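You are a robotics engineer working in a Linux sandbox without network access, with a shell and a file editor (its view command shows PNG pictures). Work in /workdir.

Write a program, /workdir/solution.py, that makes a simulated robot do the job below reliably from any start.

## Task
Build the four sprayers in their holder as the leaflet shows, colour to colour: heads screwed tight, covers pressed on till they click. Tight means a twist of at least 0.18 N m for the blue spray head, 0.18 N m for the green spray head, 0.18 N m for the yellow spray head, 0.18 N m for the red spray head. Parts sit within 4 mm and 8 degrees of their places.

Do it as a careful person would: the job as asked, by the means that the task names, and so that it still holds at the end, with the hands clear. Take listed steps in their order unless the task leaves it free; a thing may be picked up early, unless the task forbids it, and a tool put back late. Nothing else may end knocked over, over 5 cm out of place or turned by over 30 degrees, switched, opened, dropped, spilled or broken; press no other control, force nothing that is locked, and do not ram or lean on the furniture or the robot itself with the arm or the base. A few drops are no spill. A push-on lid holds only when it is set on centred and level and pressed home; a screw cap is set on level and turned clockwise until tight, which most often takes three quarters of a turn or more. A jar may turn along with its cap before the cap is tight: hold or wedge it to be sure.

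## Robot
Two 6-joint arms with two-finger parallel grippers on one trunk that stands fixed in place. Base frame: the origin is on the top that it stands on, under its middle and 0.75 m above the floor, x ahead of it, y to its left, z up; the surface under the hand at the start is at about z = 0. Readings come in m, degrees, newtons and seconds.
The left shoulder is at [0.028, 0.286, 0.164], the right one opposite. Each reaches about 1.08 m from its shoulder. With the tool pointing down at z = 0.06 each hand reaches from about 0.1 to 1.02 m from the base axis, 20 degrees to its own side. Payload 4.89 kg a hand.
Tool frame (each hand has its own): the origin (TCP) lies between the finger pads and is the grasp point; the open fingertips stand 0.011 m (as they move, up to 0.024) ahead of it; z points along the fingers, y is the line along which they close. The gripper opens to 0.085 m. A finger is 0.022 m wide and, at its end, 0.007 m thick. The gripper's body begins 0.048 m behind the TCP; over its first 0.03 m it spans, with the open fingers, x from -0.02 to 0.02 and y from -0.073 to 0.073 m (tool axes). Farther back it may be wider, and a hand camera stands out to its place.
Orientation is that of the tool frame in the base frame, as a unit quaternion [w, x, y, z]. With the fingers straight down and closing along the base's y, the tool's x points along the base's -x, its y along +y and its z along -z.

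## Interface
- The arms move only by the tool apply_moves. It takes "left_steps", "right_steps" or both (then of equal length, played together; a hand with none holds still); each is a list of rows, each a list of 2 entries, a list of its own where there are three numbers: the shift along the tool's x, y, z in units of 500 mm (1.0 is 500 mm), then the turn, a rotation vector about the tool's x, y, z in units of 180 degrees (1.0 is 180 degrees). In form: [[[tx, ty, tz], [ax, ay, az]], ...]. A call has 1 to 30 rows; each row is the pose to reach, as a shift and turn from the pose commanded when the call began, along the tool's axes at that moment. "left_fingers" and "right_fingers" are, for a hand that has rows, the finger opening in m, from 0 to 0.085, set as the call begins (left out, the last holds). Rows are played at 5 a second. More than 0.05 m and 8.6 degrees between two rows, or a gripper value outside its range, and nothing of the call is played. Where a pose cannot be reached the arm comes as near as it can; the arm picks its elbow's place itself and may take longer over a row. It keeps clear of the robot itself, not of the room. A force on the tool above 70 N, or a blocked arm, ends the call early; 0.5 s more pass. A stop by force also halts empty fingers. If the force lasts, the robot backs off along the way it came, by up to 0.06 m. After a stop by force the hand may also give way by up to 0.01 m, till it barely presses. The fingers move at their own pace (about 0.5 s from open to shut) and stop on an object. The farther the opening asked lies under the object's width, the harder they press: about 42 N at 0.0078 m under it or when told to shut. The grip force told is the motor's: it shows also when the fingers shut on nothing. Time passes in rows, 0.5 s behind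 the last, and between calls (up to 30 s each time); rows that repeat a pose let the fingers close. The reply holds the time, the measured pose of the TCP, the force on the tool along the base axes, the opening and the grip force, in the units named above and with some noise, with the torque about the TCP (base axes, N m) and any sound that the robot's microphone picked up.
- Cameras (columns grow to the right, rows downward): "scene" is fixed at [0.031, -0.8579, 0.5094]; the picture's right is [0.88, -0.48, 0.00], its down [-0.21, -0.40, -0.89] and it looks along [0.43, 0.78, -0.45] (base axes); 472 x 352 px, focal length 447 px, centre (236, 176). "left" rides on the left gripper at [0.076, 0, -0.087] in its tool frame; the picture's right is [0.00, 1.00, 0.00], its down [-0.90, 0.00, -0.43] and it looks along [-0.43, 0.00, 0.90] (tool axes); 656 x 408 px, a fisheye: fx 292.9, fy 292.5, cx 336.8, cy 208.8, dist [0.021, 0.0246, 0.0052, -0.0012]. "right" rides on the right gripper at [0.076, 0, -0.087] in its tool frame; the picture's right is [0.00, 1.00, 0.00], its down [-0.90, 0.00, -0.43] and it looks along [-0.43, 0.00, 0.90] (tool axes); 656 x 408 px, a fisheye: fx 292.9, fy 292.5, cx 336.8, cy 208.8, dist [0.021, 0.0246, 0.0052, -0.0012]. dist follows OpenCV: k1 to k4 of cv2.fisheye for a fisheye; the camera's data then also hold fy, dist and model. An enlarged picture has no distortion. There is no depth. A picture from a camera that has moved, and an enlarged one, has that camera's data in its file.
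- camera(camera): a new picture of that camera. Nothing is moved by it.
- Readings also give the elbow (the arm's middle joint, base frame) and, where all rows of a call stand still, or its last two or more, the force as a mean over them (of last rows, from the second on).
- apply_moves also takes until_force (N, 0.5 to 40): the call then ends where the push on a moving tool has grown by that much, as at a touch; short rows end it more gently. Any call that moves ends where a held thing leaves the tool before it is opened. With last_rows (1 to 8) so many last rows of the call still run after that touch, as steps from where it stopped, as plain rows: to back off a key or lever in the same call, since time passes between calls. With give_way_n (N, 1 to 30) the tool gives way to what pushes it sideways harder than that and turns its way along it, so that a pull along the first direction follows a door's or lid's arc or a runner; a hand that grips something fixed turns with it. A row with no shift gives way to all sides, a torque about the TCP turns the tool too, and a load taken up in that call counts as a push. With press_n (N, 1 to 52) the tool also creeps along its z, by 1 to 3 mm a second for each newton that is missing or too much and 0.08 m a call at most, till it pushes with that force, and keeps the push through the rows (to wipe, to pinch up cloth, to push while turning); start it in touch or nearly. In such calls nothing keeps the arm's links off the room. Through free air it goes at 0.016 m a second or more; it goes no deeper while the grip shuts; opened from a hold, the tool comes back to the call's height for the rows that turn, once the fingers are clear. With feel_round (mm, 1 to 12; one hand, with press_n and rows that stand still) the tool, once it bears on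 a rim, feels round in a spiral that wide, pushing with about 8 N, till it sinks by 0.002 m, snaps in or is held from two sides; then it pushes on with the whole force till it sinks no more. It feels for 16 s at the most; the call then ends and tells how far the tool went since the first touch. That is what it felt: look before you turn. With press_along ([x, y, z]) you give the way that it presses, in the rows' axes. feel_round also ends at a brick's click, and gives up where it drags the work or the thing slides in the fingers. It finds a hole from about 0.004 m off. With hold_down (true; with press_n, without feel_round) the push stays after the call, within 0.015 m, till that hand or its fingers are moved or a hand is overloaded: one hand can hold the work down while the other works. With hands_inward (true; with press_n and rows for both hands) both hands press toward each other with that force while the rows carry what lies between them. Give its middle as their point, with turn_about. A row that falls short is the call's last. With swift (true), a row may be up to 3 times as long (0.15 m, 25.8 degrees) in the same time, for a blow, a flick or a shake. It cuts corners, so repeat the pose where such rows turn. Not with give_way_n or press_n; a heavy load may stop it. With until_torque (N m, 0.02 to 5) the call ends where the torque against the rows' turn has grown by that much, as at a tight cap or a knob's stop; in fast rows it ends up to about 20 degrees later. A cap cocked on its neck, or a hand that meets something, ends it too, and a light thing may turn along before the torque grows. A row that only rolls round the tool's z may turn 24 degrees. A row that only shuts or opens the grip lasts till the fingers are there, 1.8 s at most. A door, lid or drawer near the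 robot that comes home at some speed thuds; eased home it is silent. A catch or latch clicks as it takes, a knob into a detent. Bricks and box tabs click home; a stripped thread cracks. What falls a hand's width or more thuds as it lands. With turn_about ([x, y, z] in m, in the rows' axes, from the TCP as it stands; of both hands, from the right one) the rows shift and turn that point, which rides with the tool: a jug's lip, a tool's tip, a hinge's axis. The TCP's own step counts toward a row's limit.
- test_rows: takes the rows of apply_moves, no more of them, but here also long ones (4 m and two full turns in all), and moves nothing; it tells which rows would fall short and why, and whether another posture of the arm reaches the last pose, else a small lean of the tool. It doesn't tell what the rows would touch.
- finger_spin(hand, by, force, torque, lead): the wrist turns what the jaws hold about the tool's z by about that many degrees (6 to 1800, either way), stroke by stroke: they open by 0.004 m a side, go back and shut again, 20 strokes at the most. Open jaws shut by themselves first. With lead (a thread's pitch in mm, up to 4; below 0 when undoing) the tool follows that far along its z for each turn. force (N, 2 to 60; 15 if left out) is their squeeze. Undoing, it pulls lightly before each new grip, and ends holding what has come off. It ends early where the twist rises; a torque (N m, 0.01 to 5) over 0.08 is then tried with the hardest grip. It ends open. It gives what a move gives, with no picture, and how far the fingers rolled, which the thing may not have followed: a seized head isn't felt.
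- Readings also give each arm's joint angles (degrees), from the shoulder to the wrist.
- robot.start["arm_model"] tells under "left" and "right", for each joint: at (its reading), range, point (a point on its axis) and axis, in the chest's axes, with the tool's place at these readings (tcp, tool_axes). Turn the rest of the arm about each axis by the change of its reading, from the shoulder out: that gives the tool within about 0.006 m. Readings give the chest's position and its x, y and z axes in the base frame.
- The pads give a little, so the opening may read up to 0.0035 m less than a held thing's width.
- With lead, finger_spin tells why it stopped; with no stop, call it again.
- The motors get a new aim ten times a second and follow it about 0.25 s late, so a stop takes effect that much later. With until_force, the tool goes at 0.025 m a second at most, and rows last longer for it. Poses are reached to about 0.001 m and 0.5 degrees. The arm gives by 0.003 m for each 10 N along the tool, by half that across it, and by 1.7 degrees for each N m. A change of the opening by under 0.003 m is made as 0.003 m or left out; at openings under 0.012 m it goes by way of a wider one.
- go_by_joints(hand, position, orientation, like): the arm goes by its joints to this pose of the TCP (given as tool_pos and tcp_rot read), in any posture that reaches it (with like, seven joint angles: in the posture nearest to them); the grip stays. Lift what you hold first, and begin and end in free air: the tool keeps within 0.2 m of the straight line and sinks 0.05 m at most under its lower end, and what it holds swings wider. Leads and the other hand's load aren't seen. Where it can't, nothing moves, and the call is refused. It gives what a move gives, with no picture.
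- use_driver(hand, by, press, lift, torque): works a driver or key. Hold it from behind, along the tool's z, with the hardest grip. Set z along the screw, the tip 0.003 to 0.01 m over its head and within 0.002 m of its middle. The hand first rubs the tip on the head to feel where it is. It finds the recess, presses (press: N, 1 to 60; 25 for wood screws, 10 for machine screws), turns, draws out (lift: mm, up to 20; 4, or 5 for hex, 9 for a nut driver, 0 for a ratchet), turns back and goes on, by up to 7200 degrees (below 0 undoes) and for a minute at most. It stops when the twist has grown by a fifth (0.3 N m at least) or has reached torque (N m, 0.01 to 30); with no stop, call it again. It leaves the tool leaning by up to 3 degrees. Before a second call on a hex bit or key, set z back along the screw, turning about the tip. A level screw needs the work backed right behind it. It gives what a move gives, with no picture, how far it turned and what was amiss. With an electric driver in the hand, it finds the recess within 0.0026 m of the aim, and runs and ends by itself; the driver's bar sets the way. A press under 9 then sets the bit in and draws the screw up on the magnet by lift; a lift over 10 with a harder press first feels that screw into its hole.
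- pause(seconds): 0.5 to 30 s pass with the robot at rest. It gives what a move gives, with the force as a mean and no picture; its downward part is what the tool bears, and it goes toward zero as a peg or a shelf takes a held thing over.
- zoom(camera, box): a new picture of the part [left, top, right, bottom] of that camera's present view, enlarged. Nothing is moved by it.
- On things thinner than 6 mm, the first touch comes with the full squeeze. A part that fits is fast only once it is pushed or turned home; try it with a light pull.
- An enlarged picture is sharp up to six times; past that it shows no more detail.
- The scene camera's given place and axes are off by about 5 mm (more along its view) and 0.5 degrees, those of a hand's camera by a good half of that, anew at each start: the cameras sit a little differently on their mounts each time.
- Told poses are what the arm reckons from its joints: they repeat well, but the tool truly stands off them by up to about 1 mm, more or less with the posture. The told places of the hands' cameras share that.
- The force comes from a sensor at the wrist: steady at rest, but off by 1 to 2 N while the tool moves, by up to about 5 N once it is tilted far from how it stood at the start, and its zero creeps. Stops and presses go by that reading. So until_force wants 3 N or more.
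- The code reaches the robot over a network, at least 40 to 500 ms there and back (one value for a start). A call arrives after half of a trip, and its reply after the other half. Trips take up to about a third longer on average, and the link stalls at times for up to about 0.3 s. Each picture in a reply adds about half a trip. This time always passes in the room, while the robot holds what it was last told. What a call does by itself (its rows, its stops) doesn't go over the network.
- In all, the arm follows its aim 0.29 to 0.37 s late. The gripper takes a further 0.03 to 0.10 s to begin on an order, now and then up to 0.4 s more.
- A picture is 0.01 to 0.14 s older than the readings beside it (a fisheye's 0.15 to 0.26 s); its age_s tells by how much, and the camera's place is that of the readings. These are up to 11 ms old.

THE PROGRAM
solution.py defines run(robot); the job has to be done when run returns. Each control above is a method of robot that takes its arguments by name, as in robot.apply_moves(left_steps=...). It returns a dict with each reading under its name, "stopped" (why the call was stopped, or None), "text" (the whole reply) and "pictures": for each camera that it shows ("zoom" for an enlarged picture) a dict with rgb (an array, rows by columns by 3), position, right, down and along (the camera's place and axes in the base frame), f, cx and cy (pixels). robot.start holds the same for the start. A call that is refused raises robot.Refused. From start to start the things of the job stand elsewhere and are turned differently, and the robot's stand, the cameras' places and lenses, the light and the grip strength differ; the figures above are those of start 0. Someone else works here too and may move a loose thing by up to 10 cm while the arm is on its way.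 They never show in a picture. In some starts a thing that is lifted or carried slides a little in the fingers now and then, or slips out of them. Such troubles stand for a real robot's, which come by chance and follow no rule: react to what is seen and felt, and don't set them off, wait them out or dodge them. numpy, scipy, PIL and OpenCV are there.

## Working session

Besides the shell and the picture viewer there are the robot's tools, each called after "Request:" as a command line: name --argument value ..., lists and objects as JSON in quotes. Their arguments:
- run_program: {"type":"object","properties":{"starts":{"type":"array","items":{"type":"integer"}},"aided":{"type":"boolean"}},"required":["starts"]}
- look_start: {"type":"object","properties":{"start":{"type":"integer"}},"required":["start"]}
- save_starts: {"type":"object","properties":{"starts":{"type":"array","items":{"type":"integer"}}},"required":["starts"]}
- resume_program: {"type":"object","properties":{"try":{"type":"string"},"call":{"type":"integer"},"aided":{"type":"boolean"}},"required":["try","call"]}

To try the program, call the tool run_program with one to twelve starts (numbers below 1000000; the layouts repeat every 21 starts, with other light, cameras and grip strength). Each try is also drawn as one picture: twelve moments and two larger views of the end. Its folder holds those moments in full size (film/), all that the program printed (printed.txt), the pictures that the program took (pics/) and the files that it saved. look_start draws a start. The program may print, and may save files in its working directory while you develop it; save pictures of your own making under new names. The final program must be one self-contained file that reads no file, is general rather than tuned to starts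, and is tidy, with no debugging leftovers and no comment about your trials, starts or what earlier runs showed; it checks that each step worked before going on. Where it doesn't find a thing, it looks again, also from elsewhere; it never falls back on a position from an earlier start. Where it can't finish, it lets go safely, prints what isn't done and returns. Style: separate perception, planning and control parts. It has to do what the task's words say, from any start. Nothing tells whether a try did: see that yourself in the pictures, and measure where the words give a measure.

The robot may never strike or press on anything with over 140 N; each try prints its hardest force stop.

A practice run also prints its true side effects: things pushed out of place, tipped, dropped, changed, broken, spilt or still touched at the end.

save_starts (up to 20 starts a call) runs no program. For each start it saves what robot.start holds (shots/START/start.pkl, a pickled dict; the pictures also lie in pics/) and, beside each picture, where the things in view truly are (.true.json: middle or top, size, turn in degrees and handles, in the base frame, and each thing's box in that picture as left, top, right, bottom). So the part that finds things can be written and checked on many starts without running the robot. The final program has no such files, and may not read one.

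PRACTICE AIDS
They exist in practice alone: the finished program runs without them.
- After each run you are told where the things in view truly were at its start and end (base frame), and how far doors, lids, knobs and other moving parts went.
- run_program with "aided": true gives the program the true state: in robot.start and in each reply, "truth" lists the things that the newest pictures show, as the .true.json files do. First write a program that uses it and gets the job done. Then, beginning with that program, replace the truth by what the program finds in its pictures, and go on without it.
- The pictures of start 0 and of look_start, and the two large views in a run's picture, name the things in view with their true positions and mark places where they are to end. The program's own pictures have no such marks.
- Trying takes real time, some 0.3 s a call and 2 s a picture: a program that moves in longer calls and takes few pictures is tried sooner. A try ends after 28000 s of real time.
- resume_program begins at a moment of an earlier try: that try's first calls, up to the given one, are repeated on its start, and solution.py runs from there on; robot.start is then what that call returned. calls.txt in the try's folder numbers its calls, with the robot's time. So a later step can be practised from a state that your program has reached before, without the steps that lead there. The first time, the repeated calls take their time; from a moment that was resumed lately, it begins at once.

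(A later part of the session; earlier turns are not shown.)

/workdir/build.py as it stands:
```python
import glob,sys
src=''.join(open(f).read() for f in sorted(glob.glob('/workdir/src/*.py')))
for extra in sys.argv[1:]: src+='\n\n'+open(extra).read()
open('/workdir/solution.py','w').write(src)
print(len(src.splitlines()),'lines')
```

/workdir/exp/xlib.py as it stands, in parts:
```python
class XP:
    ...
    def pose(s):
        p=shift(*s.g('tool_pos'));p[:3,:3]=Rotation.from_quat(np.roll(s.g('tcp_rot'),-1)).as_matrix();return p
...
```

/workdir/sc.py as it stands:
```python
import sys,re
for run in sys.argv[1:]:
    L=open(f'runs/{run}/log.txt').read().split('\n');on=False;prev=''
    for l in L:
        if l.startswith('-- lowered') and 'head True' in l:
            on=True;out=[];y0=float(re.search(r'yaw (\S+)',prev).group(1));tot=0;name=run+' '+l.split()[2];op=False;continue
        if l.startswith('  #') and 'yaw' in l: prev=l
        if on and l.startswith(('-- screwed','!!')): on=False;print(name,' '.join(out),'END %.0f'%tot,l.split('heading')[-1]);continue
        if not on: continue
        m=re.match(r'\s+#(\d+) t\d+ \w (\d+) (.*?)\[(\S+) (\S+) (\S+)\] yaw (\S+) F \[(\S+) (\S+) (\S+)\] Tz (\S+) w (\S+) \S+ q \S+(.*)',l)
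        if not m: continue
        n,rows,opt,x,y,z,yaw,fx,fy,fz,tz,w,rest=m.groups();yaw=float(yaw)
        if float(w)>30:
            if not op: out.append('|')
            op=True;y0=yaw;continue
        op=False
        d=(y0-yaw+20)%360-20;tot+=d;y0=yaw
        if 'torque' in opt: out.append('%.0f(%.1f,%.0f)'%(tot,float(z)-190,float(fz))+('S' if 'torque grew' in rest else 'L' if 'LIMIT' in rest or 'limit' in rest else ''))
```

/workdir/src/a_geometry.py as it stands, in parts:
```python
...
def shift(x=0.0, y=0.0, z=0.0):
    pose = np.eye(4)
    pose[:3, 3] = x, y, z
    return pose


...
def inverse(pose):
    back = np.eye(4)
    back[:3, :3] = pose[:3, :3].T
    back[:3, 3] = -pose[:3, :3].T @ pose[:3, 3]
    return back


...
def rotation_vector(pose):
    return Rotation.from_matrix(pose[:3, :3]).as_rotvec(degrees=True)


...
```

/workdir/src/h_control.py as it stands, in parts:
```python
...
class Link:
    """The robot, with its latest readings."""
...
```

Request:
run_program --starts '[1,2,3,7,9,12,14,15]' --aided true

```text
start 1: the program ran to its end; ended at 1133 s after 536 calls; force stops 0; side effects: none; picture: runs/039_start1/film.png
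truly, at the start (base frame, m): blue label bottle middle [0.257, -0.196, 0.073], turned 106.0 degrees; blue neck ring middle [0.138, -0.304, 0.006], turned -88.0 degrees; dip tube middle [0.267, -0.38, 0.083], turned -90.0 degrees; green label bottle middle [0.543, 0.186, 0.073], turned 7.0 degrees; green neck ring middle [0.139, -0.207, 0.006], turned 33.0 degrees; dip tube middle [0.336, -0.38, 0.083], turned -90.0 degrees; yellow label bottle middle [0.578, -0.348, 0.073], turned -163.0 degrees; yellow neck ring middle [0.193, -0.116, 0.006], turned -68.0 degrees; dip tube middle [0.403, -0.38, 0.083], turned -90.0 degrees; red label bottle middle [0.422, 0.126, 0.073], turned -9.0 degrees; red neck ring middle [0.333, -0.48, 0.006], turned 133.0 degrees; dip tube middle [0.472, -0.381, 0.083], turned -90.0 degrees; blue spray head middle [0.262, 0.154, 0.029], turned 130.0 degrees; blue pump cover middle [0.271, 0.054, 0.008], turned -15.0 degrees; green spray head middle [0.324, 0.357, 0.029], turned 2.0 degrees; green pump cover middle [0.107, -0.079, 0.008], turned 30.0 degrees
truly, at the end (base frame, m): blue label bottle middle [0.345, 0.095, 0.079], turned 88.0 degrees; blue neck ring middle [0.344, 0.096, 0.128], turned -27.0 degrees; dip tube middle [0.345, -0.235, 0.091], turned -88.0 degrees; green label bottle middle [0.345, -0.015, 0.079], turned -92.0 degrees; green neck ring middle [0.344, -0.014, 0.128], turned 65.0 degrees; dip tube middle [0.345, -0.015, 0.091], turned -38.0 degrees; yellow label bottle middle [0.345, -0.125, 0.079], turned -92.0 degrees; yellow neck ring middle [0.345, -0.124, 0.128], turned -61.0 degrees; dip tube middle [0.344, 0.096, 0.091], turned -38.0 degrees; red label bottle middle [0.345, -0.235, 0.079], turned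 -92.0 degrees; red neck ring middle [0.345, -0.236, 0.128], turned 176.0 degrees; dip tube middle [0.345, -0.124, 0.091], turned -50.0 degrees; blue spray head middle [0.345, 0.084, 0.163], turned -89.0 degrees; blue pump cover middle [0.345, 0.091, 0.189], turned -89.0 degrees; green spray head middle [0.345, -0.026, 0.163], turned -89.0 degrees; green pump cover middle [0.345, -0.019, 0.189], turned 91.0 degrees
All four sprayers are built.
calls 536 cpu 45

start 2: the program ran to its end; ended at 1197 s after 589 calls; force stops 0; side effects: none; picture: runs/039_start2/film.png
truly, at the start (base frame, m): blue label bottle middle [0.467, 0.067, 0.073], turned -110.0 degrees; blue neck ring middle [0.427, -0.137, 0.006], turned -144.0 degrees; dip tube middle [0.267, -0.38, 0.083], turned -90.0 degrees; green label bottle middle [0.27, -0.041, 0.073], turned 69.0 degrees; green neck ring middle [0.277, -0.312, 0.006], turned 29.0 degrees; dip tube middle [0.336, -0.38, 0.083], turned -90.0 degrees; yellow label bottle middle [0.314, -0.443, 0.073], turned -56.0 degrees; yellow neck ring middle [0.066, -0.223, 0.006], turned -32.0 degrees; dip tube middle [0.403, -0.38, 0.083], turned -90.0 degrees; red label bottle middle [0.428, -0.042, 0.073], turned 63.0 degrees; red neck ring middle [0.441, -0.264, 0.006], turned 162.0 degrees; dip tube middle [0.472, -0.381, 0.083], turned -90.0 degrees; blue spray head middle [0.375, 0.363, 0.029], turned 149.0 degrees; blue pump cover middle [0.188, 0.124, 0.008], turned -169.0 degrees; green spray head middle [0.222, 0.254, 0.029], turned -80.0 degrees; green pump cover middle [0.075, 0.153, 0.008], turned -46.0 degrees
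truly, at the end (base frame, m): blue label bottle middle [0.345, 0.095, 0.079], turned -92.0 degrees; blue neck ring middle [0.345, 0.096, 0.128], turned -100.0 degrees; green label bottle middle [0.345, -0.015, 0.079], turned 88.0 degrees; green neck ring middle [0.346, -0.015, 0.128], turned 80.0 degrees; dip tube middle [0.344, 0.095, 0.091], turned -23.0 degrees; yellow label bottle middle [0.345, -0.125, 0.079], turned 88.0 degrees; yellow neck ring middle [0.345, -0.124, 0.128], turned -3.0 degrees; dip tube middle [0.346, -0.014, 0.091], turned -33.0 degrees; red label bottle middle [0.345, -0.235, 0.079], turned 88.0 degrees; red neck ring middle [0.345, -0.235, 0.128], turned 136.0 degrees; dip tube middle [0.344, -0.125, 0.091], turned -49.0 degrees; blue spray head middle [0.344, 0.084, 0.163], turned -93.0 degrees; blue pump cover middle [0.345, 0.091, 0.189], turned 87.0 degrees; green spray head middle [0.345, -0.026, 0.163], turned -88.0 degrees; green pump cover middle [0.345, -0.019, 0.189], turned -89.0 degrees; yellow spray head middle [0.345, -0.136, 0.163], turned -89.0 degrees
All four sprayers are built.
calls 589 cpu 56

start 3: the program ran to its end; ended at 1217 s after 606 calls; force stops 0; side effects: none; picture: runs/039_start3/film.png
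truly, at the start (base frame, m): blue label bottle middle [0.381, -0.113, 0.073], turned -48.0 degrees; blue neck ring middle [0.416, -0.21, 0.006], turned -113.0 degrees; dip tube middle [0.217, -0.33, 0.083], turned -90.0 degrees; green label bottle middle [0.37, 0.434, 0.073], turned -71.0 degrees; green neck ring middle [0.51, -0.395, 0.006], turned 166.0 degrees; dip tube middle [0.286, -0.33, 0.083], turned -90.0 degrees; yellow label bottle middle [0.335, -0.273, 0.073], turned -11.0 degrees; yellow neck ring middle [0.224, -0.049, 0.006], turned 18.0 degrees; dip tube middle [0.353, -0.33, 0.083], turned -90.0 degrees; red label bottle middle [0.4, 0.084, 0.073], turned -81.0 degrees; red neck ring middle [0.43, -0.39, 0.006], turned 68.0 degrees; dip tube middle [0.422, -0.331, 0.083], turned -90.0 degrees; blue spray head middle [0.247, 0.287, 0.037], turned -73.0 degrees; blue pump cover middle [0.402, 0.184, 0.008], turned 131.0 degrees; green spray head middle [0.112, 0.283, 0.029], turned -178.0 degrees; green pump cover middle [-0.001, 0.1, 0.008], turned -151.0 degrees
truly, at the end (base frame, m): blue label bottle middle [0.295, 0.145, 0.079], turned -92.0 degrees; blue neck ring middle [0.296, 0.147, 0.128], turned -98.0 degrees; dip tube middle [0.295, -0.185, 0.091], turned -92.0 degrees; green label bottle middle [0.295, 0.035, 0.079], turned -92.0 degrees; green neck ring middle [0.295, 0.037, 0.128], turned -128.0 degrees; yellow label bottle middle [0.295, -0.075, 0.079], turned -92.0 degrees; yellow neck ring middle [0.296, -0.075, 0.128], turned 90.0 degrees; dip tube middle [0.295, 0.145, 0.091], turned -72.0 degrees; red label bottle middle [0.295, -0.185, 0.079], turned -92.0 degrees; red neck ring middle [0.296, -0.185, 0.128], turned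 106.0 degrees; dip tube middle [0.296, 0.035, 0.091], turned -43.0 degrees; blue spray head middle [0.295, 0.134, 0.163], turned -92.0 degrees; blue pump cover middle [0.295, 0.141, 0.189], turned 88.0 degrees; green spray head middle [0.295, 0.024, 0.163], turned -91.0 degrees; green pump cover middle [0.295, 0.031, 0.189], turned -92.0 degrees; yellow spray head middle [0.295, -0.086, 0.163], turned -91.0 degrees
Setback: the blue pump cover is no longer where it was.
All four sprayers are built.
calls 606 cpu 59

start 7: the program ran to its end; ended at 1718 s after 720 calls; force stops 0; side effects: none; picture: runs/039_start7/film.png
truly, at the start (base frame, m): blue label bottle middle [0.359, 0.114, 0.073], turned -91.0 degrees; blue neck ring middle [0.052, -0.264, 0.006], turned 10.0 degrees; dip tube middle [0.217, -0.33, 0.083], turned -90.0 degrees; green label bottle middle [0.413, 0.236, 0.073], turned 92.0 degrees; green neck ring middle [0.153, -0.141, 0.006], turned 96.0 degrees; dip tube middle [0.286, -0.33, 0.083], turned -90.0 degrees; yellow label bottle middle [0.136, -0.033, 0.073], turned -35.0 degrees; yellow neck ring middle [0.229, -0.168, 0.006], turned 52.0 degrees; dip tube middle [0.353, -0.33, 0.083], turned -90.0 degrees; red label bottle middle [0.39, -0.036, 0.073], turned 91.0 degrees; red neck ring middle [0.365, -0.213, 0.006], turned 118.0 degrees; dip tube middle [0.422, -0.331, 0.083], turned -90.0 degrees; blue spray head middle [0.327, 0.304, 0.037], turned 85.0 degrees; blue pump cover middle [0.341, 0.214, 0.008], turned 161.0 degrees; green spray head middle [0.212, 0.258, 0.036], turned 98.0 degrees; green pump cover middle [0.097, 0.126, 0.008], turned -157.0 degrees
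truly, at the end (base frame, m): blue label bottle middle [0.295, 0.145, 0.079], turned -92.0 degrees; blue neck ring middle [0.294, 0.146, 0.128], turned 54.0 degrees; green label bottle middle [0.295, 0.035, 0.079], turned 88.0 degrees; green neck ring middle [0.295, 0.035, 0.128], turned 120.0 degrees; yellow label bottle middle [0.295, -0.075, 0.079], turned -92.0 degrees; yellow neck ring middle [0.296, -0.075, 0.128], turned 124.0 degrees; dip tube middle [0.295, 0.145, 0.091], turned -29.0 degrees; red label bottle middle [0.295, -0.185, 0.079], turned 88.0 degrees; red neck ring middle [0.295, -0.185, 0.128], turned -167.0 degrees; dip tube middle [0.294, 0.035, 0.091], turned -49.0 degrees; blue spray head middle [0.295, 0.134, 0.163], turned -92.0 degrees; blue pump cover middle [0.295, 0.141, 0.189], turned 87.0 degrees; green spray head middle [0.295, 0.024, 0.163], turned -90.0 degrees; green pump cover middle [0.295, 0.031, 0.189], turned 90.0 degrees; yellow spray head middle [0.295, -0.086, 0.163], turned -88.0 degrees; yellow pump cover middle [0.295, -0.079, 0.189], turned -88.0 degrees
Setback: the green pump cover is no longer where it was.
Setback: the fingers met something on their way to the red pump cover.
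Setback: the fingers met something on their way to the red pump cover.
Setback: the fingers met something on their way to the red pump cover.
Setback: the fingers met something on their way to the red pump cover.
Setback: the fingers met something on their way to the red pump cover.
Setback: the fingers met something on their way to the red pump cover.
Setback: the fingers met something on their way to the red pump cover.
Setback: the fingers met something on their way to the red pump cover.
Setback: the fingers met something on their way to the red pump cover.
Setback: the fingers met something on their way to the red pump cover.
Setback: the fingers met something on their way to the red pump cover.
Setback: the fingers met something on their way to the red pump cover.
Setback: the fingers met something on their way to the red pump cover.
Not fitted: red pump cover.
calls 720 cpu 86

start 9: the program ran to its end; ended at 1176 s after 474 calls; force stops 0; side effects: none; picture: runs/039_start9/film.png
truly, at the start (base frame, m): blue label bottle middle [0.267, -0.061, 0.073], turned 42.0 degrees; blue neck ring middle [0.258, -0.156, 0.006], turned 124.0 degrees; dip tube middle [0.267, -0.38, 0.083], turned -90.0 degrees; green label bottle middle [0.422, 0.07, 0.073], turned -21.0 degrees; green neck ring middle [0.467, -0.206, 0.006], turned -163.0 degrees; dip tube middle [0.336, -0.38, 0.083], turned -90.0 degrees; yellow label bottle middle [0.431, -0.538, 0.073], turned -96.0 degrees; yellow neck ring middle [0.221, -0.256, 0.006], turned -150.0 degrees; dip tube middle [0.403, -0.38, 0.083], turned -90.0 degrees; red label bottle middle [0.431, -0.05, 0.073], turned -103.0 degrees; red neck ring middle [0.47, -0.445, 0.006], turned 94.0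 degrees; dip tube middle [0.472, -0.38, 0.083], turned -90.0 degrees; blue spray head middle [0.394, 0.178, 0.029], turned 86.0 degrees; blue pump cover middle [0.095, 0.177, 0.008], turned 130.0 degrees; green spray head middle [0.295, 0.234, 0.037], turned -56.0 degrees; green pump cover middle [0.38, 0.336, 0.008], turned 110.0 degrees
truly, at the end (base frame, m): blue label bottle middle [0.344, 0.095, 0.079], turned 90.0 degrees; blue neck ring middle [0.345, 0.094, 0.128], turned 162.0 degrees; dip tube middle [0.345, -0.235, 0.091], turned -84.0 degrees; green label bottle middle [0.345, -0.015, 0.079], turned -92.0 degrees; green neck ring middle [0.345, -0.013, 0.128], turned -133.0 degrees; yellow label bottle middle [0.345, -0.125, 0.079], turned -92.0 degrees; yellow neck ring middle [0.346, -0.124, 0.128], turned -128.0 degrees; dip tube middle [0.346, -0.015, 0.091], turned -39.0 degrees; red label bottle middle [0.345, -0.235, 0.079], turned -90.0 degrees; red neck ring middle [0.344, -0.234, 0.128], turned 141.0 degrees; dip tube middle [0.345, 0.095, 0.091], turned -29.0 degrees; blue spray head middle [0.342, 0.19, 0.019], turned 75.0 degrees; blue pump cover middle [0.095, 0.177, 0.008], turned 130.0 degrees; green spray head middle [0.345, -0.026, 0.163], turned -90.0 degrees; green pump cover middle [0.345, -0.019, 0.189], turned 89.0 degrees; yellow spray head middle [0.345, -0.136, 0.163], turned -88.0 degrees
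Setback: the dip tube has slipped.
Setback: the red spray head has slipped.
Leaving the red and the blue sprayer: no hand can get at its spray head.
Not fitted: blue spray head, red spray head, blue pump cover, red pump cover.
calls 474 cpu 142

start 12: the program ran to its end; ended at 1436 s after 638 calls; force stops 0; side effects: none; picture: runs/039_start12/film.png
truly, at the start (base frame, m): blue label bottle middle [0.204, -0.139, 0.073], turned -100.0 degrees; blue neck ring middle [0.408, -0.225, 0.006], turned 84.0 degrees; dip tube middle [0.217, -0.33, 0.083], turned -90.0 degrees; green label bottle middle [0.472, 0.238, 0.073], turned -178.0 degrees; green neck ring middle [0.206, -0.232, 0.006], turned 121.0 degrees; dip tube middle [0.286, -0.33, 0.083], turned -90.0 degrees; yellow label bottle middle [0.093, -0.191, 0.073], turned -6.0 degrees; yellow neck ring middle [0.216, -0.065, 0.006], turned -75.0 degrees; dip tube middle [0.353, -0.33, 0.083], turned -90.0 degrees; red label bottle middle [0.368, 0.106, 0.073], turned 173.0 degrees; red neck ring middle [0.12, 0.017, 0.006], turned -48.0 degrees; dip tube middle [0.422, -0.331, 0.083], turned -90.0 degrees; blue spray head middle [0.1, 0.271, 0.029], turned 81.0 degrees; blue pump cover middle [0.38, 0.172, 0.008], turned -2.0 degrees; green spray head middle [0.24, 0.435, 0.029], turned -76.0 degrees; green pump cover middle [0.029, 0.095, 0.008], turned 148.0 degrees
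truly, at the end (base frame, m): blue label bottle middle [0.295, 0.145, 0.079], turned -92.0 degrees; blue neck ring middle [0.294, 0.145, 0.128], turned 107.0 degrees; dip tube middle [0.295, -0.185, 0.091], turned -92.0 degrees; green label bottle middle [0.295, 0.035, 0.079], turned 88.0 degrees; green neck ring middle [0.296, 0.035, 0.128], turned 146.0 degrees; yellow label bottle middle [0.295, -0.075, 0.079], turned 88.0 degrees; yellow neck ring middle [0.294, -0.076, 0.128], turned -27.0 degrees; red label bottle middle [0.295, -0.185, 0.079], turned 89.0 degrees; red neck ring middle [0.296, -0.186, 0.128], turned -92.0 degrees; dip tube middle [0.295, 0.035, 0.091], turned -39.0 degrees; blue spray head middle [0.295, 0.134, 0.163], turned -88.0 degrees; blue pump cover middle [0.295, 0.141, 0.189], turned -89.0 degrees; green spray head middle [0.296, 0.024, 0.163], turned -88.0 degrees; green pump cover middle [0.295, 0.031, 0.189], turned 92.0 degrees; yellow spray head middle [0.295, -0.086, 0.163], turned -88.0 degrees; yellow pump cover middle [0.295, -0.079, 0.189], turned 92.0 degrees
Setback: the blue bottle is no longer where it was.
Setback: the green neck ring is no longer where it was.
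Setback: the green spray head has slipped.
All four sprayers are built.
calls 638 cpu 101

start 14: the program ran to its end; ended at 1224 s after 595 calls; force stops 0; side effects: none; picture: runs/039_start14/film.png
truly, at the start (base frame, m): blue label bottle middle [0.612, -0.38, 0.073], turned -161.0 degrees; blue neck ring middle [0.23, -0.037, 0.006], turned 3.0 degrees; dip tube middle [0.267, -0.38, 0.083], turned -90.0 degrees; green label bottle middle [0.556, 0.29, 0.073], turned -87.0 degrees; green neck ring middle [0.292, -0.47, 0.006], turned -153.0 degrees; dip tube middle [0.336, -0.38, 0.083], turned -90.0 degrees; yellow label bottle middle [0.417, -0.166, 0.073], turned -50.0 degrees; yellow neck ring middle [0.164, -0.377, 0.006], turned 162.0 degrees; dip tube middle [0.403, -0.38, 0.083], turned -90.0 degrees; red label bottle middle [0.444, -0.026, 0.073], turned -104.0 degrees; red neck ring middle [0.278, -0.215, 0.006], turned 66.0 degrees; dip tube middle [0.472, -0.381, 0.083], turned -90.0 degrees; blue spray head middle [0.172, 0.275, 0.029], turned 174.0 degrees; blue pump cover middle [0.238, 0.111, 0.008], turned -123.0 degrees; green spray head middle [0.433, 0.377, 0.029], turned -74.0 degrees; green pump cover middle [0.155, 0.048, 0.008], turned 87.0 degrees
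truly, at the end (base frame, m): blue label bottle middle [0.345, 0.095, 0.079], turned -90.0 degrees; blue neck ring middle [0.345, 0.095, 0.128], turned 33.0 degrees; dip tube middle [0.23, -0.354, 0.008], turned -62.0 degrees; green label bottle middle [0.345, -0.015, 0.079], turned -91.0 degrees; green neck ring middle [0.346, -0.015, 0.128], turned 170.0 degrees; dip tube middle [0.344, -0.015, 0.091], turned -30.0 degrees; yellow label bottle middle [0.345, -0.125, 0.079], turned -92.0 degrees; yellow neck ring middle [0.345, -0.124, 0.128], turned -126.0 degrees; dip tube middle [0.345, -0.125, 0.091], turned -49.0 degrees; red label bottle middle [0.345, -0.235, 0.079], turned -91.0 degrees; red neck ring middle [0.344, -0.235, 0.128], turned 67.0 degrees; dip tube middle [0.345, -0.235, 0.091], turned -70.0 degrees; blue spray head middle [0.172, 0.275, 0.029], turned 174.0 degrees; blue pump cover middle [0.237, 0.111, 0.008], turned -124.0 degrees; green spray head middle [0.345, -0.026, 0.163], turned -88.0 degrees; green pump cover middle [0.345, -0.019, 0.189], turned 91.0 degrees
Setback: the fingers met something on their way to the yellow neck ring.
Setback: the green neck ring has slipped.
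Setback: the dip tube has slipped.
Setback: the way to the dip tube is no longer free.
Leaving the blue sprayer: no hand can get at its dip tube.
Setback: the green spray head has slipped.
Setback: the green spray head has slipped.
While clearing the right hand: the green spray head has slipped.
Not fitted: blue dip tube, blue spray head, blue pump cover.
calls 595 cpu 76

start 15: the program ran to its end; ended at 1295 s after 566 calls; force stops 0; side effects: none; picture: runs/039_start15/film.png
truly, at the start (base frame, m): blue label bottle middle [0.325, -0.247, 0.073], turned -140.0 degrees; blue neck ring middle [0.318, -0.169, 0.006], turned 96.0 degrees; dip tube middle [0.167, -0.33, 0.083], turned -90.0 degrees; green label bottle middle [0.354, 0.139, 0.073], turned 8.0 degrees; green neck ring middle [0.254, -0.41, 0.006], turned 146.0 degrees; dip tube middle [0.236, -0.33, 0.083], turned -90.0 degrees; yellow label bottle middle [0.346, -0.009, 0.073], turned 53.0 degrees; yellow neck ring middle [0.118, -0.031, 0.006], turned 22.0 degrees; dip tube middle [0.303, -0.33, 0.083], turned -90.0 degrees; red label bottle middle [0.352, -0.096, 0.073], turned 142.0 degrees; red neck ring middle [0.324, -0.41, 0.006], turned 98.0 degrees; dip tube middle [0.372, -0.33, 0.083], turned -90.0 degrees; blue spray head middle [0.205, 0.423, 0.029], turned 62.0 degrees; blue pump cover middle [-0.019, 0.223, 0.008], turned -119.0 degrees; green spray head middle [0.176, 0.212, 0.03], turned 165.0 degrees; green pump cover middle [0.364, 0.227, 0.008], turned 138.0 degrees
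truly, at the end (base frame, m): blue label bottle middle [0.245, 0.145, 0.079], turned -90.0 degrees; blue neck ring middle [0.245, 0.145, 0.128], turned 166.0 degrees; dip tube middle [0.168, -0.331, 0.083], turned -107.0 degrees; green label bottle middle [0.245, 0.035, 0.079], turned 88.0 degrees; green neck ring middle [0.246, 0.034, 0.128], turned 160.0 degrees; yellow label bottle middle [0.245, -0.075, 0.079], turned 88.0 degrees; yellow neck ring middle [0.245, -0.074, 0.128], turned 36.0 degrees; red label bottle middle [0.245, -0.185, 0.079], turned 88.0 degrees; red neck ring middle [0.247, -0.185, 0.128], turned 122.0 degrees; dip tube middle [0.244, -0.074, 0.091], turned -51.0 degrees; blue spray head middle [0.205, 0.423, 0.029], turned 62.0 degrees; blue pump cover middle [-0.019, 0.223, 0.008], turned -119.0 degrees; green spray head middle [0.245, 0.024, 0.163], turned -89.0 degrees; green pump cover middle [0.245, 0.031, 0.189], turned 91.0 degrees; yellow spray head middle [0.244, -0.086, 0.163], turned -94.0 degrees; yellow pump cover middle [0.245, -0.079, 0.189], turned 86.0 degrees
Leaving the blue sprayer: its dip tube is nowhere to be seen.
Setback: the right arm was stopped: stopped in row 24 (right hand): the arm was blocked (upper arm on something outside); the commanded pose is now the measured one.
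While clearing the right hand: the right arm was stopped: stopped in row 3 (right hand): the arm was blocked (upper arm on something outside); the commanded pose is now the measured one.
While clearing the right hand: the right arm was stopped: stopped in row 2 (right hand): the arm was blocked (upper arm on something outside); the commanded pose is now the measured one.
Not fitted: blue dip tube, blue spray head, blue pump cover.
calls 566 cpu 110
```

```bash
cd /workdir; python sc.py 039_start{1,3,12} | sed 's/([^)]*)//g' | cut -c1-200; grep -n -A22 -m1 -e "-- pick red pump cover" runs/039_start7/log.txt | cut -c1-170; grep -e "-- pick red pump cover" runs/039_start7/log.txt | cut -c1-100; grep -B1 "fingers met" runs/039_start7/log.txt | grep "#" | cut -c1-110; grep -B12 -m1 "fingers met" runs/039_start14/log.txt | cut -c1-150
```

```text
039_start1 red 157 | 322 | 487 505 | 517 529 541 553 565 697 | 785 807S END 809  -91.3 Tz 0.13
039_start1 yellow 165 217 | 382 | 504 517 529 541 553 565 | 730 757 | 785 809 809S END 809  -91.0 Tz 0.10
039_start1 green 165 308 | 473 | 505 517 529 540 553 565 668 | 785 807S END 809  -91.5 Tz 0.10
039_start1 blue 165 299 | 464 | 505 517 529 541 553 565 659 | 785 807S END 808  -91.1 Tz 0.11
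039_start3 yellow 165 310 | 475 | 505 517 528 541 553 565 670 | 784 808 810S END 810  -92.5 Tz 0.09
039_start3 blue 165 292 | 458 | 505 517 529 541 553 565 653 | 785 809 | 812S END 812  -94.4 Tz 0.12
039_start3 red 146 | 310 | 475 504 | 516 528 540 552 564 685 | 784 807S END 808  -91.1 Tz 0.16
039_start3 green 120 | 285 | 450 480 | 505 517 529 541 553 565 660 | 784 809 811S END 811  -93.8 Tz 0.08
039_start12 red 165 326 | 491 | 505 517 529 541 553 565 688 | 785 808 812S END 813  -94.5 Tz 0.00
039_start12 yellow 165 218 | 382 | 504 516 528 540 552 564 | 729 757 | 784 807S END 807  -90.2 Tz 0.10
039_start12 blue 112 | 277 | 442 473 | 504 517 529 540 552 565 652 | 784 808S END 808  -90.6 Tz 0.10
039_start12 green 165 208 | 372 | 504 516 528 540 552 564 | 729 | 784 807S END 807  -90.0 Tz 0.05
684:-- pick red pump cover [106 297 8] right cost 7.6 slant 30 w 26 open 39 release 46 to [540.0 340.0 -0.0]
685-  #501 t1135 r 15 fingers=0.0392 [98.4 289.4 52.9] yaw 41.6 F [0.1 -1.3 2.6] Tz 0.11 w 38.7 0 q 37   
686-  #502 zoom right
687-     fit red pump cover 134/134 moved [1.4 1.3 -0.0] [-0.0 0.0 0.0] 
688-     fit yellow pump cover 83/83 moved [2.1 2.9 0.0] [-0.0 -0.0 -0.0] 
689-  #503 t1136 r 1  [100.2 290.5 53.2] yaw 41.8 F [0.5 -1.1 1.9] Tz 0.10 w 38.7 0 q 36   
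690-  #504 t1138 r 6 force=5 [100.2 290.7 50.0] yaw 41.8 F [0.3 -0.6 1.1] Tz 0.08 w 38.7 0 q 36   
691-!! TROUBLE the fingers met something on their way to the red pump cover
692-  #505 t1140 r 6  [99.4 290.4 251.9] yaw 41.8 F [0.6 -0.6 1.3] Tz 0.07 w 38.7 0 q 37   
693-== advance pump cover ['red', 'yellow', 'blue'] after call 505 cpu 59
694-  #506 t1146 r 24  [-141.2 -186.2 325.8] yaw 68.2 F [0.5 -0.6 0.0] Tz 0.00 w 38.7 0 q 37   
695-  #507 t1151 l 21  [268.6 218.8 339.1] yaw 30.1 F [-0.2 1.1 0.2] Tz 0.00 w 43.9 0 q 46   
696-  #508 zoom left
697-  #509 t1156 l 14  [287.4 286.9 339.9] yaw -60.0 F [0.1 1.3 0.1] Tz 0.00 w 43.9 0 q -61   
698-  #510 zoom left
699-     fit yellow pump cover 258/258 moved [-2.3 -3.0 0.0] [0.0 -0.0 0.1] 
700-   detect 2 views: red pump cover [106 297 8] t0
701--- searched red pump cover calls 5 at [106 297 8] tilt 0  | true None
702-== advance pump cover ['red', 'yellow', 'blue'] after call 510 cpu 60
703--- pick red pump cover [106 297 8] right cost 7.6 slant 30 w 26 open 39 release 46 to [540.0 340.0 -0.0]
704-  #511 t1160 l 14  [18.3 56.8 621.7] yaw -135.6 F [-0.1 1.0 -0.1] Tz 0.01 w 43.9 0 q -61   
705-  #512 t1168 r 30 fingers=0.0392 [97.4 290.4 52.7] yaw -138.6 F [0.6 -0.7 1.1] Tz 0.09 w 38.7 0 q -143   
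706-  #513 zoom right
-- pick red pump cover [106 297 8] right cost 7.6 slant 30 w 26 open 39 release 46 to [540.0 340.0 -
-- pick red pump cover [106 297 8] right cost 7.6 slant 30 w 26 open 39 release 46 to [540.0 340.0 -
-- pick red pump cover [106 297 8] right cost 7.7 slant 30 w 26 open 39 release 46 to [540.0 340.0 -
-- pick red pump cover [106 297 8] right cost 7.6 slant 30 w 26 open 39 release 46 to [540.0 340.0 -
-- pick red pump cover [106 297 8] right cost 7.5 slant 30 w 26 open 39 release 46 to [540.0 340.0 -
-- pick red pump cover [106 297 8] right cost 7.6 slant 30 w 26 open 39 release 46 to [540.0 340.0 -
-- pick red pump cover [106 297 8] right cost 7.6 slant 30 w 26 open 39 release 46 to [540.0 340.0 -
-- pick red pump cover [106 297 8] right cost 7.6 slant 30 w 26 open 39 release 46 to [540.0 340.0 -
-- pick red pump cover [106 297 8] right cost 7.5 slant 30 w 26 open 39 release 46 to [540.0 340.0 -
-- pick red pump cover [106 297 8] right cost 7.6 slant 30 w 26 open 39 release 46 to [540.0 340.0 -
-- pick red pump cover [106 297 8] right cost 7.5 slant 30 w 26 open 39 release 46 to [540.0 340.0 -
-- pick red pump cover [106 297 8] right cost 7.5 slant 30 w 26 open 39 release 46 to [540.0 340.0 -
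-- pick red pump cover [106 297 8] right cost 7.7 slant 30 w 26 open 39 release 46 to [540.0 340.0 -
  #504 t1138 r 6 force=5 [100.2 290.7 50.0] yaw 41.8 F [0.3 -0.6 1.1] Tz 0.08 w 38.7 0 q 36   
  #515 t1170 r 6 force=5 [98.0 289.5 49.5] yaw -138.2 F [0.0 -0.8 2.0] Tz 0.08 w 38.7 0 q -143   
  #594 t1338 r 6 force=5 [99.7 289.1 47.3] yaw -138.6 F [0.8 -0.8 1.2] Tz 0.11 w 38.7 0 q -143   
  #606 t1374 r 6 force=5 [99.3 291.3 52.4] yaw 41.7 F [0.4 -0.4 0.9] Tz 0.06 w 38.7 0 q 37   
  #618 t1410 r 6 force=5 [97.0 290.1 52.1] yaw -138.3 F [0.0 -1.3 1.8] Tz 0.10 w 38.7 0 q -143   
  #630 t1446 r 6 force=5 [99.5 290.7 50.3] yaw 41.8 F [0.6 -1.7 1.5] Tz 0.13 w 38.7 0 q 36   
  #642 t1482 r 6 force=5 [98.5 289.2 49.3] yaw -138.1 F [0.1 -1.4 1.6] Tz 0.10 w 38.7 0 q -144   
  #654 t1518 r 6 force=5 [99.7 289.9 50.5] yaw 41.5 F [0.1 -1.4 1.8] Tz 0.09 w 38.7 0 q 37   
  #666 t1554 r 6 force=5 [98.5 289.9 49.5] yaw -138.5 F [0.1 -1.5 0.9] Tz 0.11 w 38.7 0 q -143   
  #678 t1591 r 6 force=5 [98.1 290.6 52.1] yaw 41.6 F [0.0 -1.0 1.8] Tz 0.07 w 38.7 0 q 37   
  #690 t1627 r 6 force=5 [98.2 290.1 50.4] yaw -138.3 F [-0.1 -1.3 1.9] Tz 0.09 w 38.7 0 q -143   
  #702 t1663 r 6 force=5 [99.5 291.5 52.2] yaw 41.7 F [-0.2 -1.0 1.6] Tz 0.06 w 38.7 0 q 37   
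  #714 t1699 r 6 force=5 [98.9 289.4 47.2] yaw -138.1 F [-0.4 -0.3 2.2] Tz 0.01 w 38.7 0 q -143   
-- pick yellow neck ring [165 -377 5] left cost 7.6 slant 20 w 41 open 61 release 61 to [345.2 -124.2 122.1]
  #110 t224 l 26 fingers=0.0614 [213.7 -338.4 176.6] yaw -142.0 F [0.8 0.3 0.4] Tz -0.01 w 61.6 0 q -79   
  #111 zoom left
     fit yellow neck ring 153/153 moved [0.0 -0.8 0.0] [0.0 0.0 0.4] ERR [0.5 -0.5 -0.5] yaw 0.0 tilt 0.0/0
     fit dip tube 32/38 moved [0.2 -0.7 -0.0] [0.0 -0.0 -1.4] ERR [0.2 -0.6 0.5] yaw 0.0 tilt 0.0/1
  #112 t226 l 4  [172.9 -371.1 53.6] yaw -142.1 F [0.3 0.1 0.7] Tz -0.05 w 61.6 0 q -75   
     off by [2.3 1.6 5.1] 0.4 deg
  #113 zoom left
     fit yellow neck ring 153/153 moved [0.0 0.3 -0.0] [0.0 -0.0 0.3] ERR [0.6 -0.1 -0.5] yaw 0.0 tilt 0.0/0
  #114 t227 l 1  [171.8 -371.1 52.6] yaw -142.0 F [0.6 -0.1 0.4] Tz -0.04 w 61.6 0 q -75   
     off by [1.2 1.2 4.1] 0.6 deg
  #115 t228 l 6 force=5 [171.7 -371.1 52.8] yaw -142.0 F [0.3 -0.1 0.4] Tz -0.03 w 61.6 0 q -75   
!! TROUBLE the fingers met something on their way to the yellow neck ring
```

```bash
cd /workdir; grep -B8 -A3 "TROUBLE the right arm was" runs/039_start15/log.txt | cut -c1-150; grep -o "detect [0-9]* views\|dip tube [^,]*" runs/039_start15/log.txt | head -14 | cut -c1-50|tr '\n' ';'; echo; grep -E -A3 "slipped" runs/039_start9/log.txt | cut -c1-120;  grep -E "searched|detect [0-9] " runs/039_start{9,12,14}/log.txt | cut -c1-190
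```

```text
  #516 t1193 r 4  [48.3 -103.7 51.6] yaw 107.6 F [-0.1 0.1 -0.8] Tz 0.03 w 80.9 0 q -40   
  #517 zoom right
     fit yellow pump cover 132/132 moved [-0.0 0.6 0.0] [-0.0 0.0 -0.0] 
  #518 t1195 r 1  [48.7 -102.8 51.9] yaw 107.7 F [0.1 0.0 -1.0] Tz 0.00 w 80.9 0 q -41   
  #519 t1197 r 6 force=5 [49.0 -102.8 24.8] yaw 107.2 F [0.0 0.6 -0.8] Tz 0.02 w 80.9 0 q -40   
  #520 t1199 r 1 fingers=0 [48.9 -102.9 24.9] yaw 107.2 F [0.2 0.6 -1.1] Tz 0.01 w 61.9 44 q -40   
  #521 t1201 r 2  [48.8 -103.3 68.3] yaw 107.2 F [0.2 0.2 -1.4] Tz -0.02 w 61.9 44 q -40   
  #522 t1208 r 24  [515.4 -423.7 106.6] yaw 34.0 F [-0.2 0.1 -1.5] Tz 0.00 w 61.9 43 q -52 row 24 (right hand): the arm was blocked (upper arm on some
!! TROUBLE the right arm was stopped: stopped in row 24 (right hand): the arm was blocked (upper arm on something outside); the commanded pose is now 
  #523 t1210 r 4  [515.2 -421.9 233.2] yaw 34.0 F [0.2 -0.1 -1.4] Tz -0.01 w 61.9 44 q -51   NOTE the right upper arm leant on something, up to 67 N N
     off by [-0.2 1.8 -0.0] 0.0 deg
  #524 t1212 r 6  [520.0 -426.3 211.5] yaw 29.8 F [-0.2 0.1 -1.2] Tz -0.02 w 61.9 44 q -48 row 3 (right hand): the arm was blocked (upper arm on somet
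detect 20 views;dip tube MISSING;dip tube [303 -330 83] t0;dip tube [373 -330 83] t0;dip tube [236 -330 83] t0;dip tube 141/166 moved [-0.3 -0.2 -0.0] [-0.0 0.0 ;dip tube 156/164 moved [-0.1 -0.0 -0.0] [0.0 -0.0 ;dip tube 162/163 moved [-0.1 -0.1 -0.0] [0.0 -0.0 ;detect 8 views;dip tube MISSING;dip tube 135/164 moved [-0.0 0.0 -0.0] [-0.0 -0.0 ;dip tube 158/166 moved [-0.0 0.0 -0.0] [0.0 -0.0 -;dip tube 156/161 moved [-0.0 -0.0 -0.0] [0.0 -0.0 ;detect 16 views;
!! TROUBLE the dip tube has slipped
== advance dip tube ['blue'] after call 213 cpu 39
  #214 t510 r 8  [441.9 -381.0 339.4] yaw 0.1 F [0.5 1.1 0.2] Tz -0.03 w 0.0 34 q -15   
  #215 zoom right
--
!! TROUBLE the red spray head has slipped
  #240 t564 r 4  [499.3 177.8 229.6] yaw 179.2 F [0.3 1.0 -0.9] Tz -0.02 w 0.0 29 q -136   
== advance spray head ['red', 'yellow', 'green', 'blue'] after call 240 cpu 41
  #241 t568 r 12  [498.5 -163.1 381.8] yaw 105.1 F [0.2 1.3 -0.3] Tz 0.00 w 0.0 30 q -90   
runs/039_start9/log.txt:   detect 2 views: dip tube [470 -381 83] t0
runs/039_start9/log.txt:-- searched dip tube calls 4 at [470 -381 83] tilt 0  | true None
runs/039_start9/log.txt:   detect 2 views: red spray head MISSING
runs/039_start9/log.txt:   detect 3 views: red spray head MISSING
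runs/039_start9/log.txt:   detect 4 views: red spray head MISSING
runs/039_start9/log.txt:-- searched red spray head calls 58 NOT FOUND  | true None
runs/039_start9/log.txt:   detect 2 views: blue spray head [342 188 16] t100, red spray head [410 188 29] t180
runs/039_start9/log.txt:-- searched blue spray head calls 5 at [342 188 16] tilt 100  | true [342 190 19] tilt 94
runs/039_start12/log.txt:   detect 6 views: dip tube MISSING
runs/039_start12/log.txt:   detect 2 views: blue bottle MISSING, green neck ring [207 -232 6] t0, dip tube MISSING
runs/039_start12/log.txt:   detect 3 views: blue bottle [204 -139 73] t0, dip tube MISSING
runs/039_start12/log.txt:-- searched blue bottle calls 7 at [204 -139 73] tilt 0  | true [204 -139 73] tilt 0
runs/039_start12/log.txt:   detect 2 views: green neck ring MISSING, dip tube [217 -330 83] t0
runs/039_start12/log.txt:   detect 3 views: green neck ring [132 -242 5] t0
runs/039_start12/log.txt:-- searched green neck ring calls 8 at [132 -242 5] tilt 0  | true [131 -243 6] tilt 0
runs/039_start12/log.txt:   detect 2 views: green spray head [314 396 36] t77
runs/039_start12/log.txt:-- searched green spray head calls 5 at [314 396 36] tilt 77  | true [312 396 38] tilt 77
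runs/039_start14/log.txt:   detect 2 views: yellow neck ring [164 -376 6] t0
runs/039_start14/log.txt:-- searched yellow neck ring calls 5 at [164 -376 6] tilt 0  | true [164 -377 6] tilt 0
runs/039_start14/log.txt:   detect 2 views: green neck ring [452 -209 5] t0
runs/039_start14/log.txt:-- searched green neck ring calls 6 at [452 -209 5] tilt 0  | true [452 -210 6] tilt 0
runs/039_start14/log.txt:   detect 2 views: dip tube [230 -353 8] t86
runs/039_start14/log.txt:-- searched dip tube calls 4 at [230 -353 8] tilt 86  | true [230 -354 8] tilt 86
runs/039_start14/log.txt:   detect 2 views: green spray head [252 86 24] t133
runs/039_start14/log.txt:-- searched green spray head calls 5 at [252 86 24] tilt 133  | true [251 86 24] tilt 132
runs/039_start14/log.txt:   detect 2 views: green spray head [235 -188 16] t100
runs/039_start14/log.txt:-- searched green spray head calls 4 at [235 -188 16] tilt 100  | true [235 -189 15] tilt 100
```

```bash
cd /workdir; cat exp/xlib.py | head -30; cat > exp/e1.py <<'E'
import pickle
def run(robot):
    link=Link(robot);st=robot.start
    import re
    from types import SimpleNamespace as NS
    side='right';q=st[side+'_tcp_rot'];pose=shift(*st[side+'_tool_pos']);pose[:3,:3]=Rotation.from_quat(np.roll(q,-1)).as_matrix()
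    print(st['left_joint angles'],st['right_joint angles'],pose[:3,3])
    for dz in 0.002,0.01,0.025:
        s=inverse(pose)@shift(z=-dz)@pose
        r=robot.test_rows(right_steps=[[(s[:3,3]/0.5).tolist(),(rotation_vector(s)/180).tolist()]])
        print(dz,{k:v for k,v in r.items() if k not in('text','pictures','truth')},r['text'][:600])
E
python build.py exp/e1.py
```

```text
class XP:
    def __init__(s,robot,side):
        s.robot=robot;s.R=dict(robot.start);s.out=open('x.txt','w');s.side=side;s.C=s.pose()
    def P(s,*a): print(*a,file=s.out,flush=True)
    def g(s,k): return np.array(s.R[s.side+'_'+k],float)
    def pose(s):
        p=shift(*s.g('tool_pos'));p[:3,:3]=Rotation.from_quat(np.roll(s.g('tcp_rot'),-1)).as_matrix();return p
    def go(s,poses,fingers=None,**kw):
        back=inverse(s.C);rows=[]
        for p in poses:
            d=back@p;rows.append([(d[:3,3]/0.5).tolist(),(rotation_vector(d)/180).tolist()])
        if fingers is not None: kw[s.side+'_fingers']=fingers
        r=s.robot.apply_moves(**{s.side+'_steps':rows},**kw);s.R.update(r);s.C=p
        if r['stopped']: s.C=s.pose()
        return r
    def line(s,t,step=0.03,still=0,**kw): return s.go(straight(s.C,t,step)+[t]*still,**kw)
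    def pause(s,t=0.5): s.R.update(s.robot.pause(seconds=t))
    def truth(s):
        r=s.robot.zoom(camera=s.side,box=[200,100,470,400]);return r['truth']
    def yaw(s): q=s.pose();return np.degrees(np.arctan2(-q[0,1],q[1,1]))
    def say(s,tag,r=None):
        s.P(tag,f(s.g('tool_pos')),'yaw %.1f'%s.yaw(),'F',f(s.g('force'),1),'T',f(s.g('ft_torque'),1,2),'w %.1f'%(s.g('gripper_width')*1000),(r or {}).get('stopped') or '',(r or {}).get('heard',''))
f=lambda v,k=1000,d=1:'['+' '.join('%6.*f'%(d,x*k) for x in np.ravel(v))+']'
2323 lines
```

Request:
resume_program --try "039_start7" --call 503

```text
start 7: the program ran to its end; ended at 1138 s after 3 calls; force stops 0; side effects: none; picture: runs/040_start7/film.png
truly, at the start (base frame, m): blue label bottle middle [0.359, 0.114, 0.073], turned -91.0 degrees; blue neck ring middle [0.052, -0.264, 0.006], turned 10.0 degrees; dip tube middle [0.217, -0.33, 0.083], turned -90.0 degrees; green label bottle middle [0.413, 0.236, 0.073], turned 92.0 degrees; green neck ring middle [0.153, -0.141, 0.006], turned 96.0 degrees; dip tube middle [0.286, -0.33, 0.083], turned -90.0 degrees; yellow label bottle middle [0.136, -0.033, 0.073], turned -35.0 degrees; yellow neck ring middle [0.229, -0.168, 0.006], turned 52.0 degrees; dip tube middle [0.353, -0.33, 0.083], turned -90.0 degrees; red label bottle middle [0.39, -0.036, 0.073], turned 91.0 degrees; red neck ring middle [0.365, -0.213, 0.006], turned 118.0 degrees; dip tube middle [0.422, -0.331, 0.083], turned -90.0 degrees; blue spray head middle [0.327, 0.304, 0.037], turned 85.0 degrees; blue pump cover middle [0.341, 0.214, 0.008], turned 161.0 degrees; green spray head middle [0.212, 0.258, 0.036], turned 98.0 degrees; green pump cover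 middle [0.097, 0.126, 0.008], turned -157.0 degrees
truly, at the end (base frame, m): blue label bottle middle [0.295, 0.145, 0.079], turned -92.0 degrees; blue neck ring middle [0.294, 0.146, 0.128], turned 54.0 degrees; green label bottle middle [0.295, 0.035, 0.079], turned 88.0 degrees; green neck ring middle [0.295, 0.035, 0.128], turned 120.0 degrees; yellow label bottle middle [0.295, -0.075, 0.079], turned -92.0 degrees; yellow neck ring middle [0.295, -0.076, 0.128], turned 124.0 degrees; dip tube middle [0.295, 0.145, 0.091], turned -29.0 degrees; red label bottle middle [0.295, -0.185, 0.079], turned 88.0 degrees; red neck ring middle [0.295, -0.185, 0.128], turned -167.0 degrees; dip tube middle [0.294, 0.035, 0.091], turned -49.0 degrees; blue spray head middle [0.295, 0.134, 0.163], turned -93.0 degrees; blue pump cover middle [0.341, 0.214, 0.008], turned 161.0 degrees; green spray head middle [0.295, 0.024, 0.163], turned -90.0 degrees; green pump cover middle [0.295, 0.031, 0.189], turned 90.0 degrees; yellow spray head middle [0.295, -0.086, 0.163], turned -89.0 degrees; yellow pump cover middle [0.182, 0.4, 0.008], turned -106.0 degrees
[75.0, -5.1, 0.0, 50.2, 45.1, 90.0, -9.9] [82.3, 36.7, 0.0, 99.5, 160.0, 109.1, 36.5] [0.1002 0.2904 0.0531]
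0.002 {'stopped': None, 'every row is in reach': ''} every row is in reach
0.01 {'stopped': None, 'right hand would fall short': "row 1 (row 1: the arm would meet the robot's body; short by 0.007 m and 0.0 degrees; no clear posture reaches the last pose from here; it does with the tool turned by [0.0, 14.0, 5.0] degrees about the base axes)"} right hand would fall short: row 1 (row 1: the arm would meet the robot's body; short by 0.007 m and 0.0 degrees; no clear posture reaches the last pose from here; it does with the tool turned by [0.0, 14.0, 5.0] degrees about the base axes)
0.025 {'stopped': None, 'right hand would fall short': "row 1 (row 1: the arm would meet the robot's body; short by 0.023 m and 0.0 degrees; no clear posture reaches the last pose from here; it does with the tool turned by [0.0, 14.0, 5.0] degrees about the base axes)"} right hand would fall short: row 1 (row 1: the arm would meet the robot's body; short by 0.023 m and 0.0 degrees; no clear posture reaches the last pose from here; it does with the tool turned by [0.0, 14.0, 5.0] degrees about the base axes)
```

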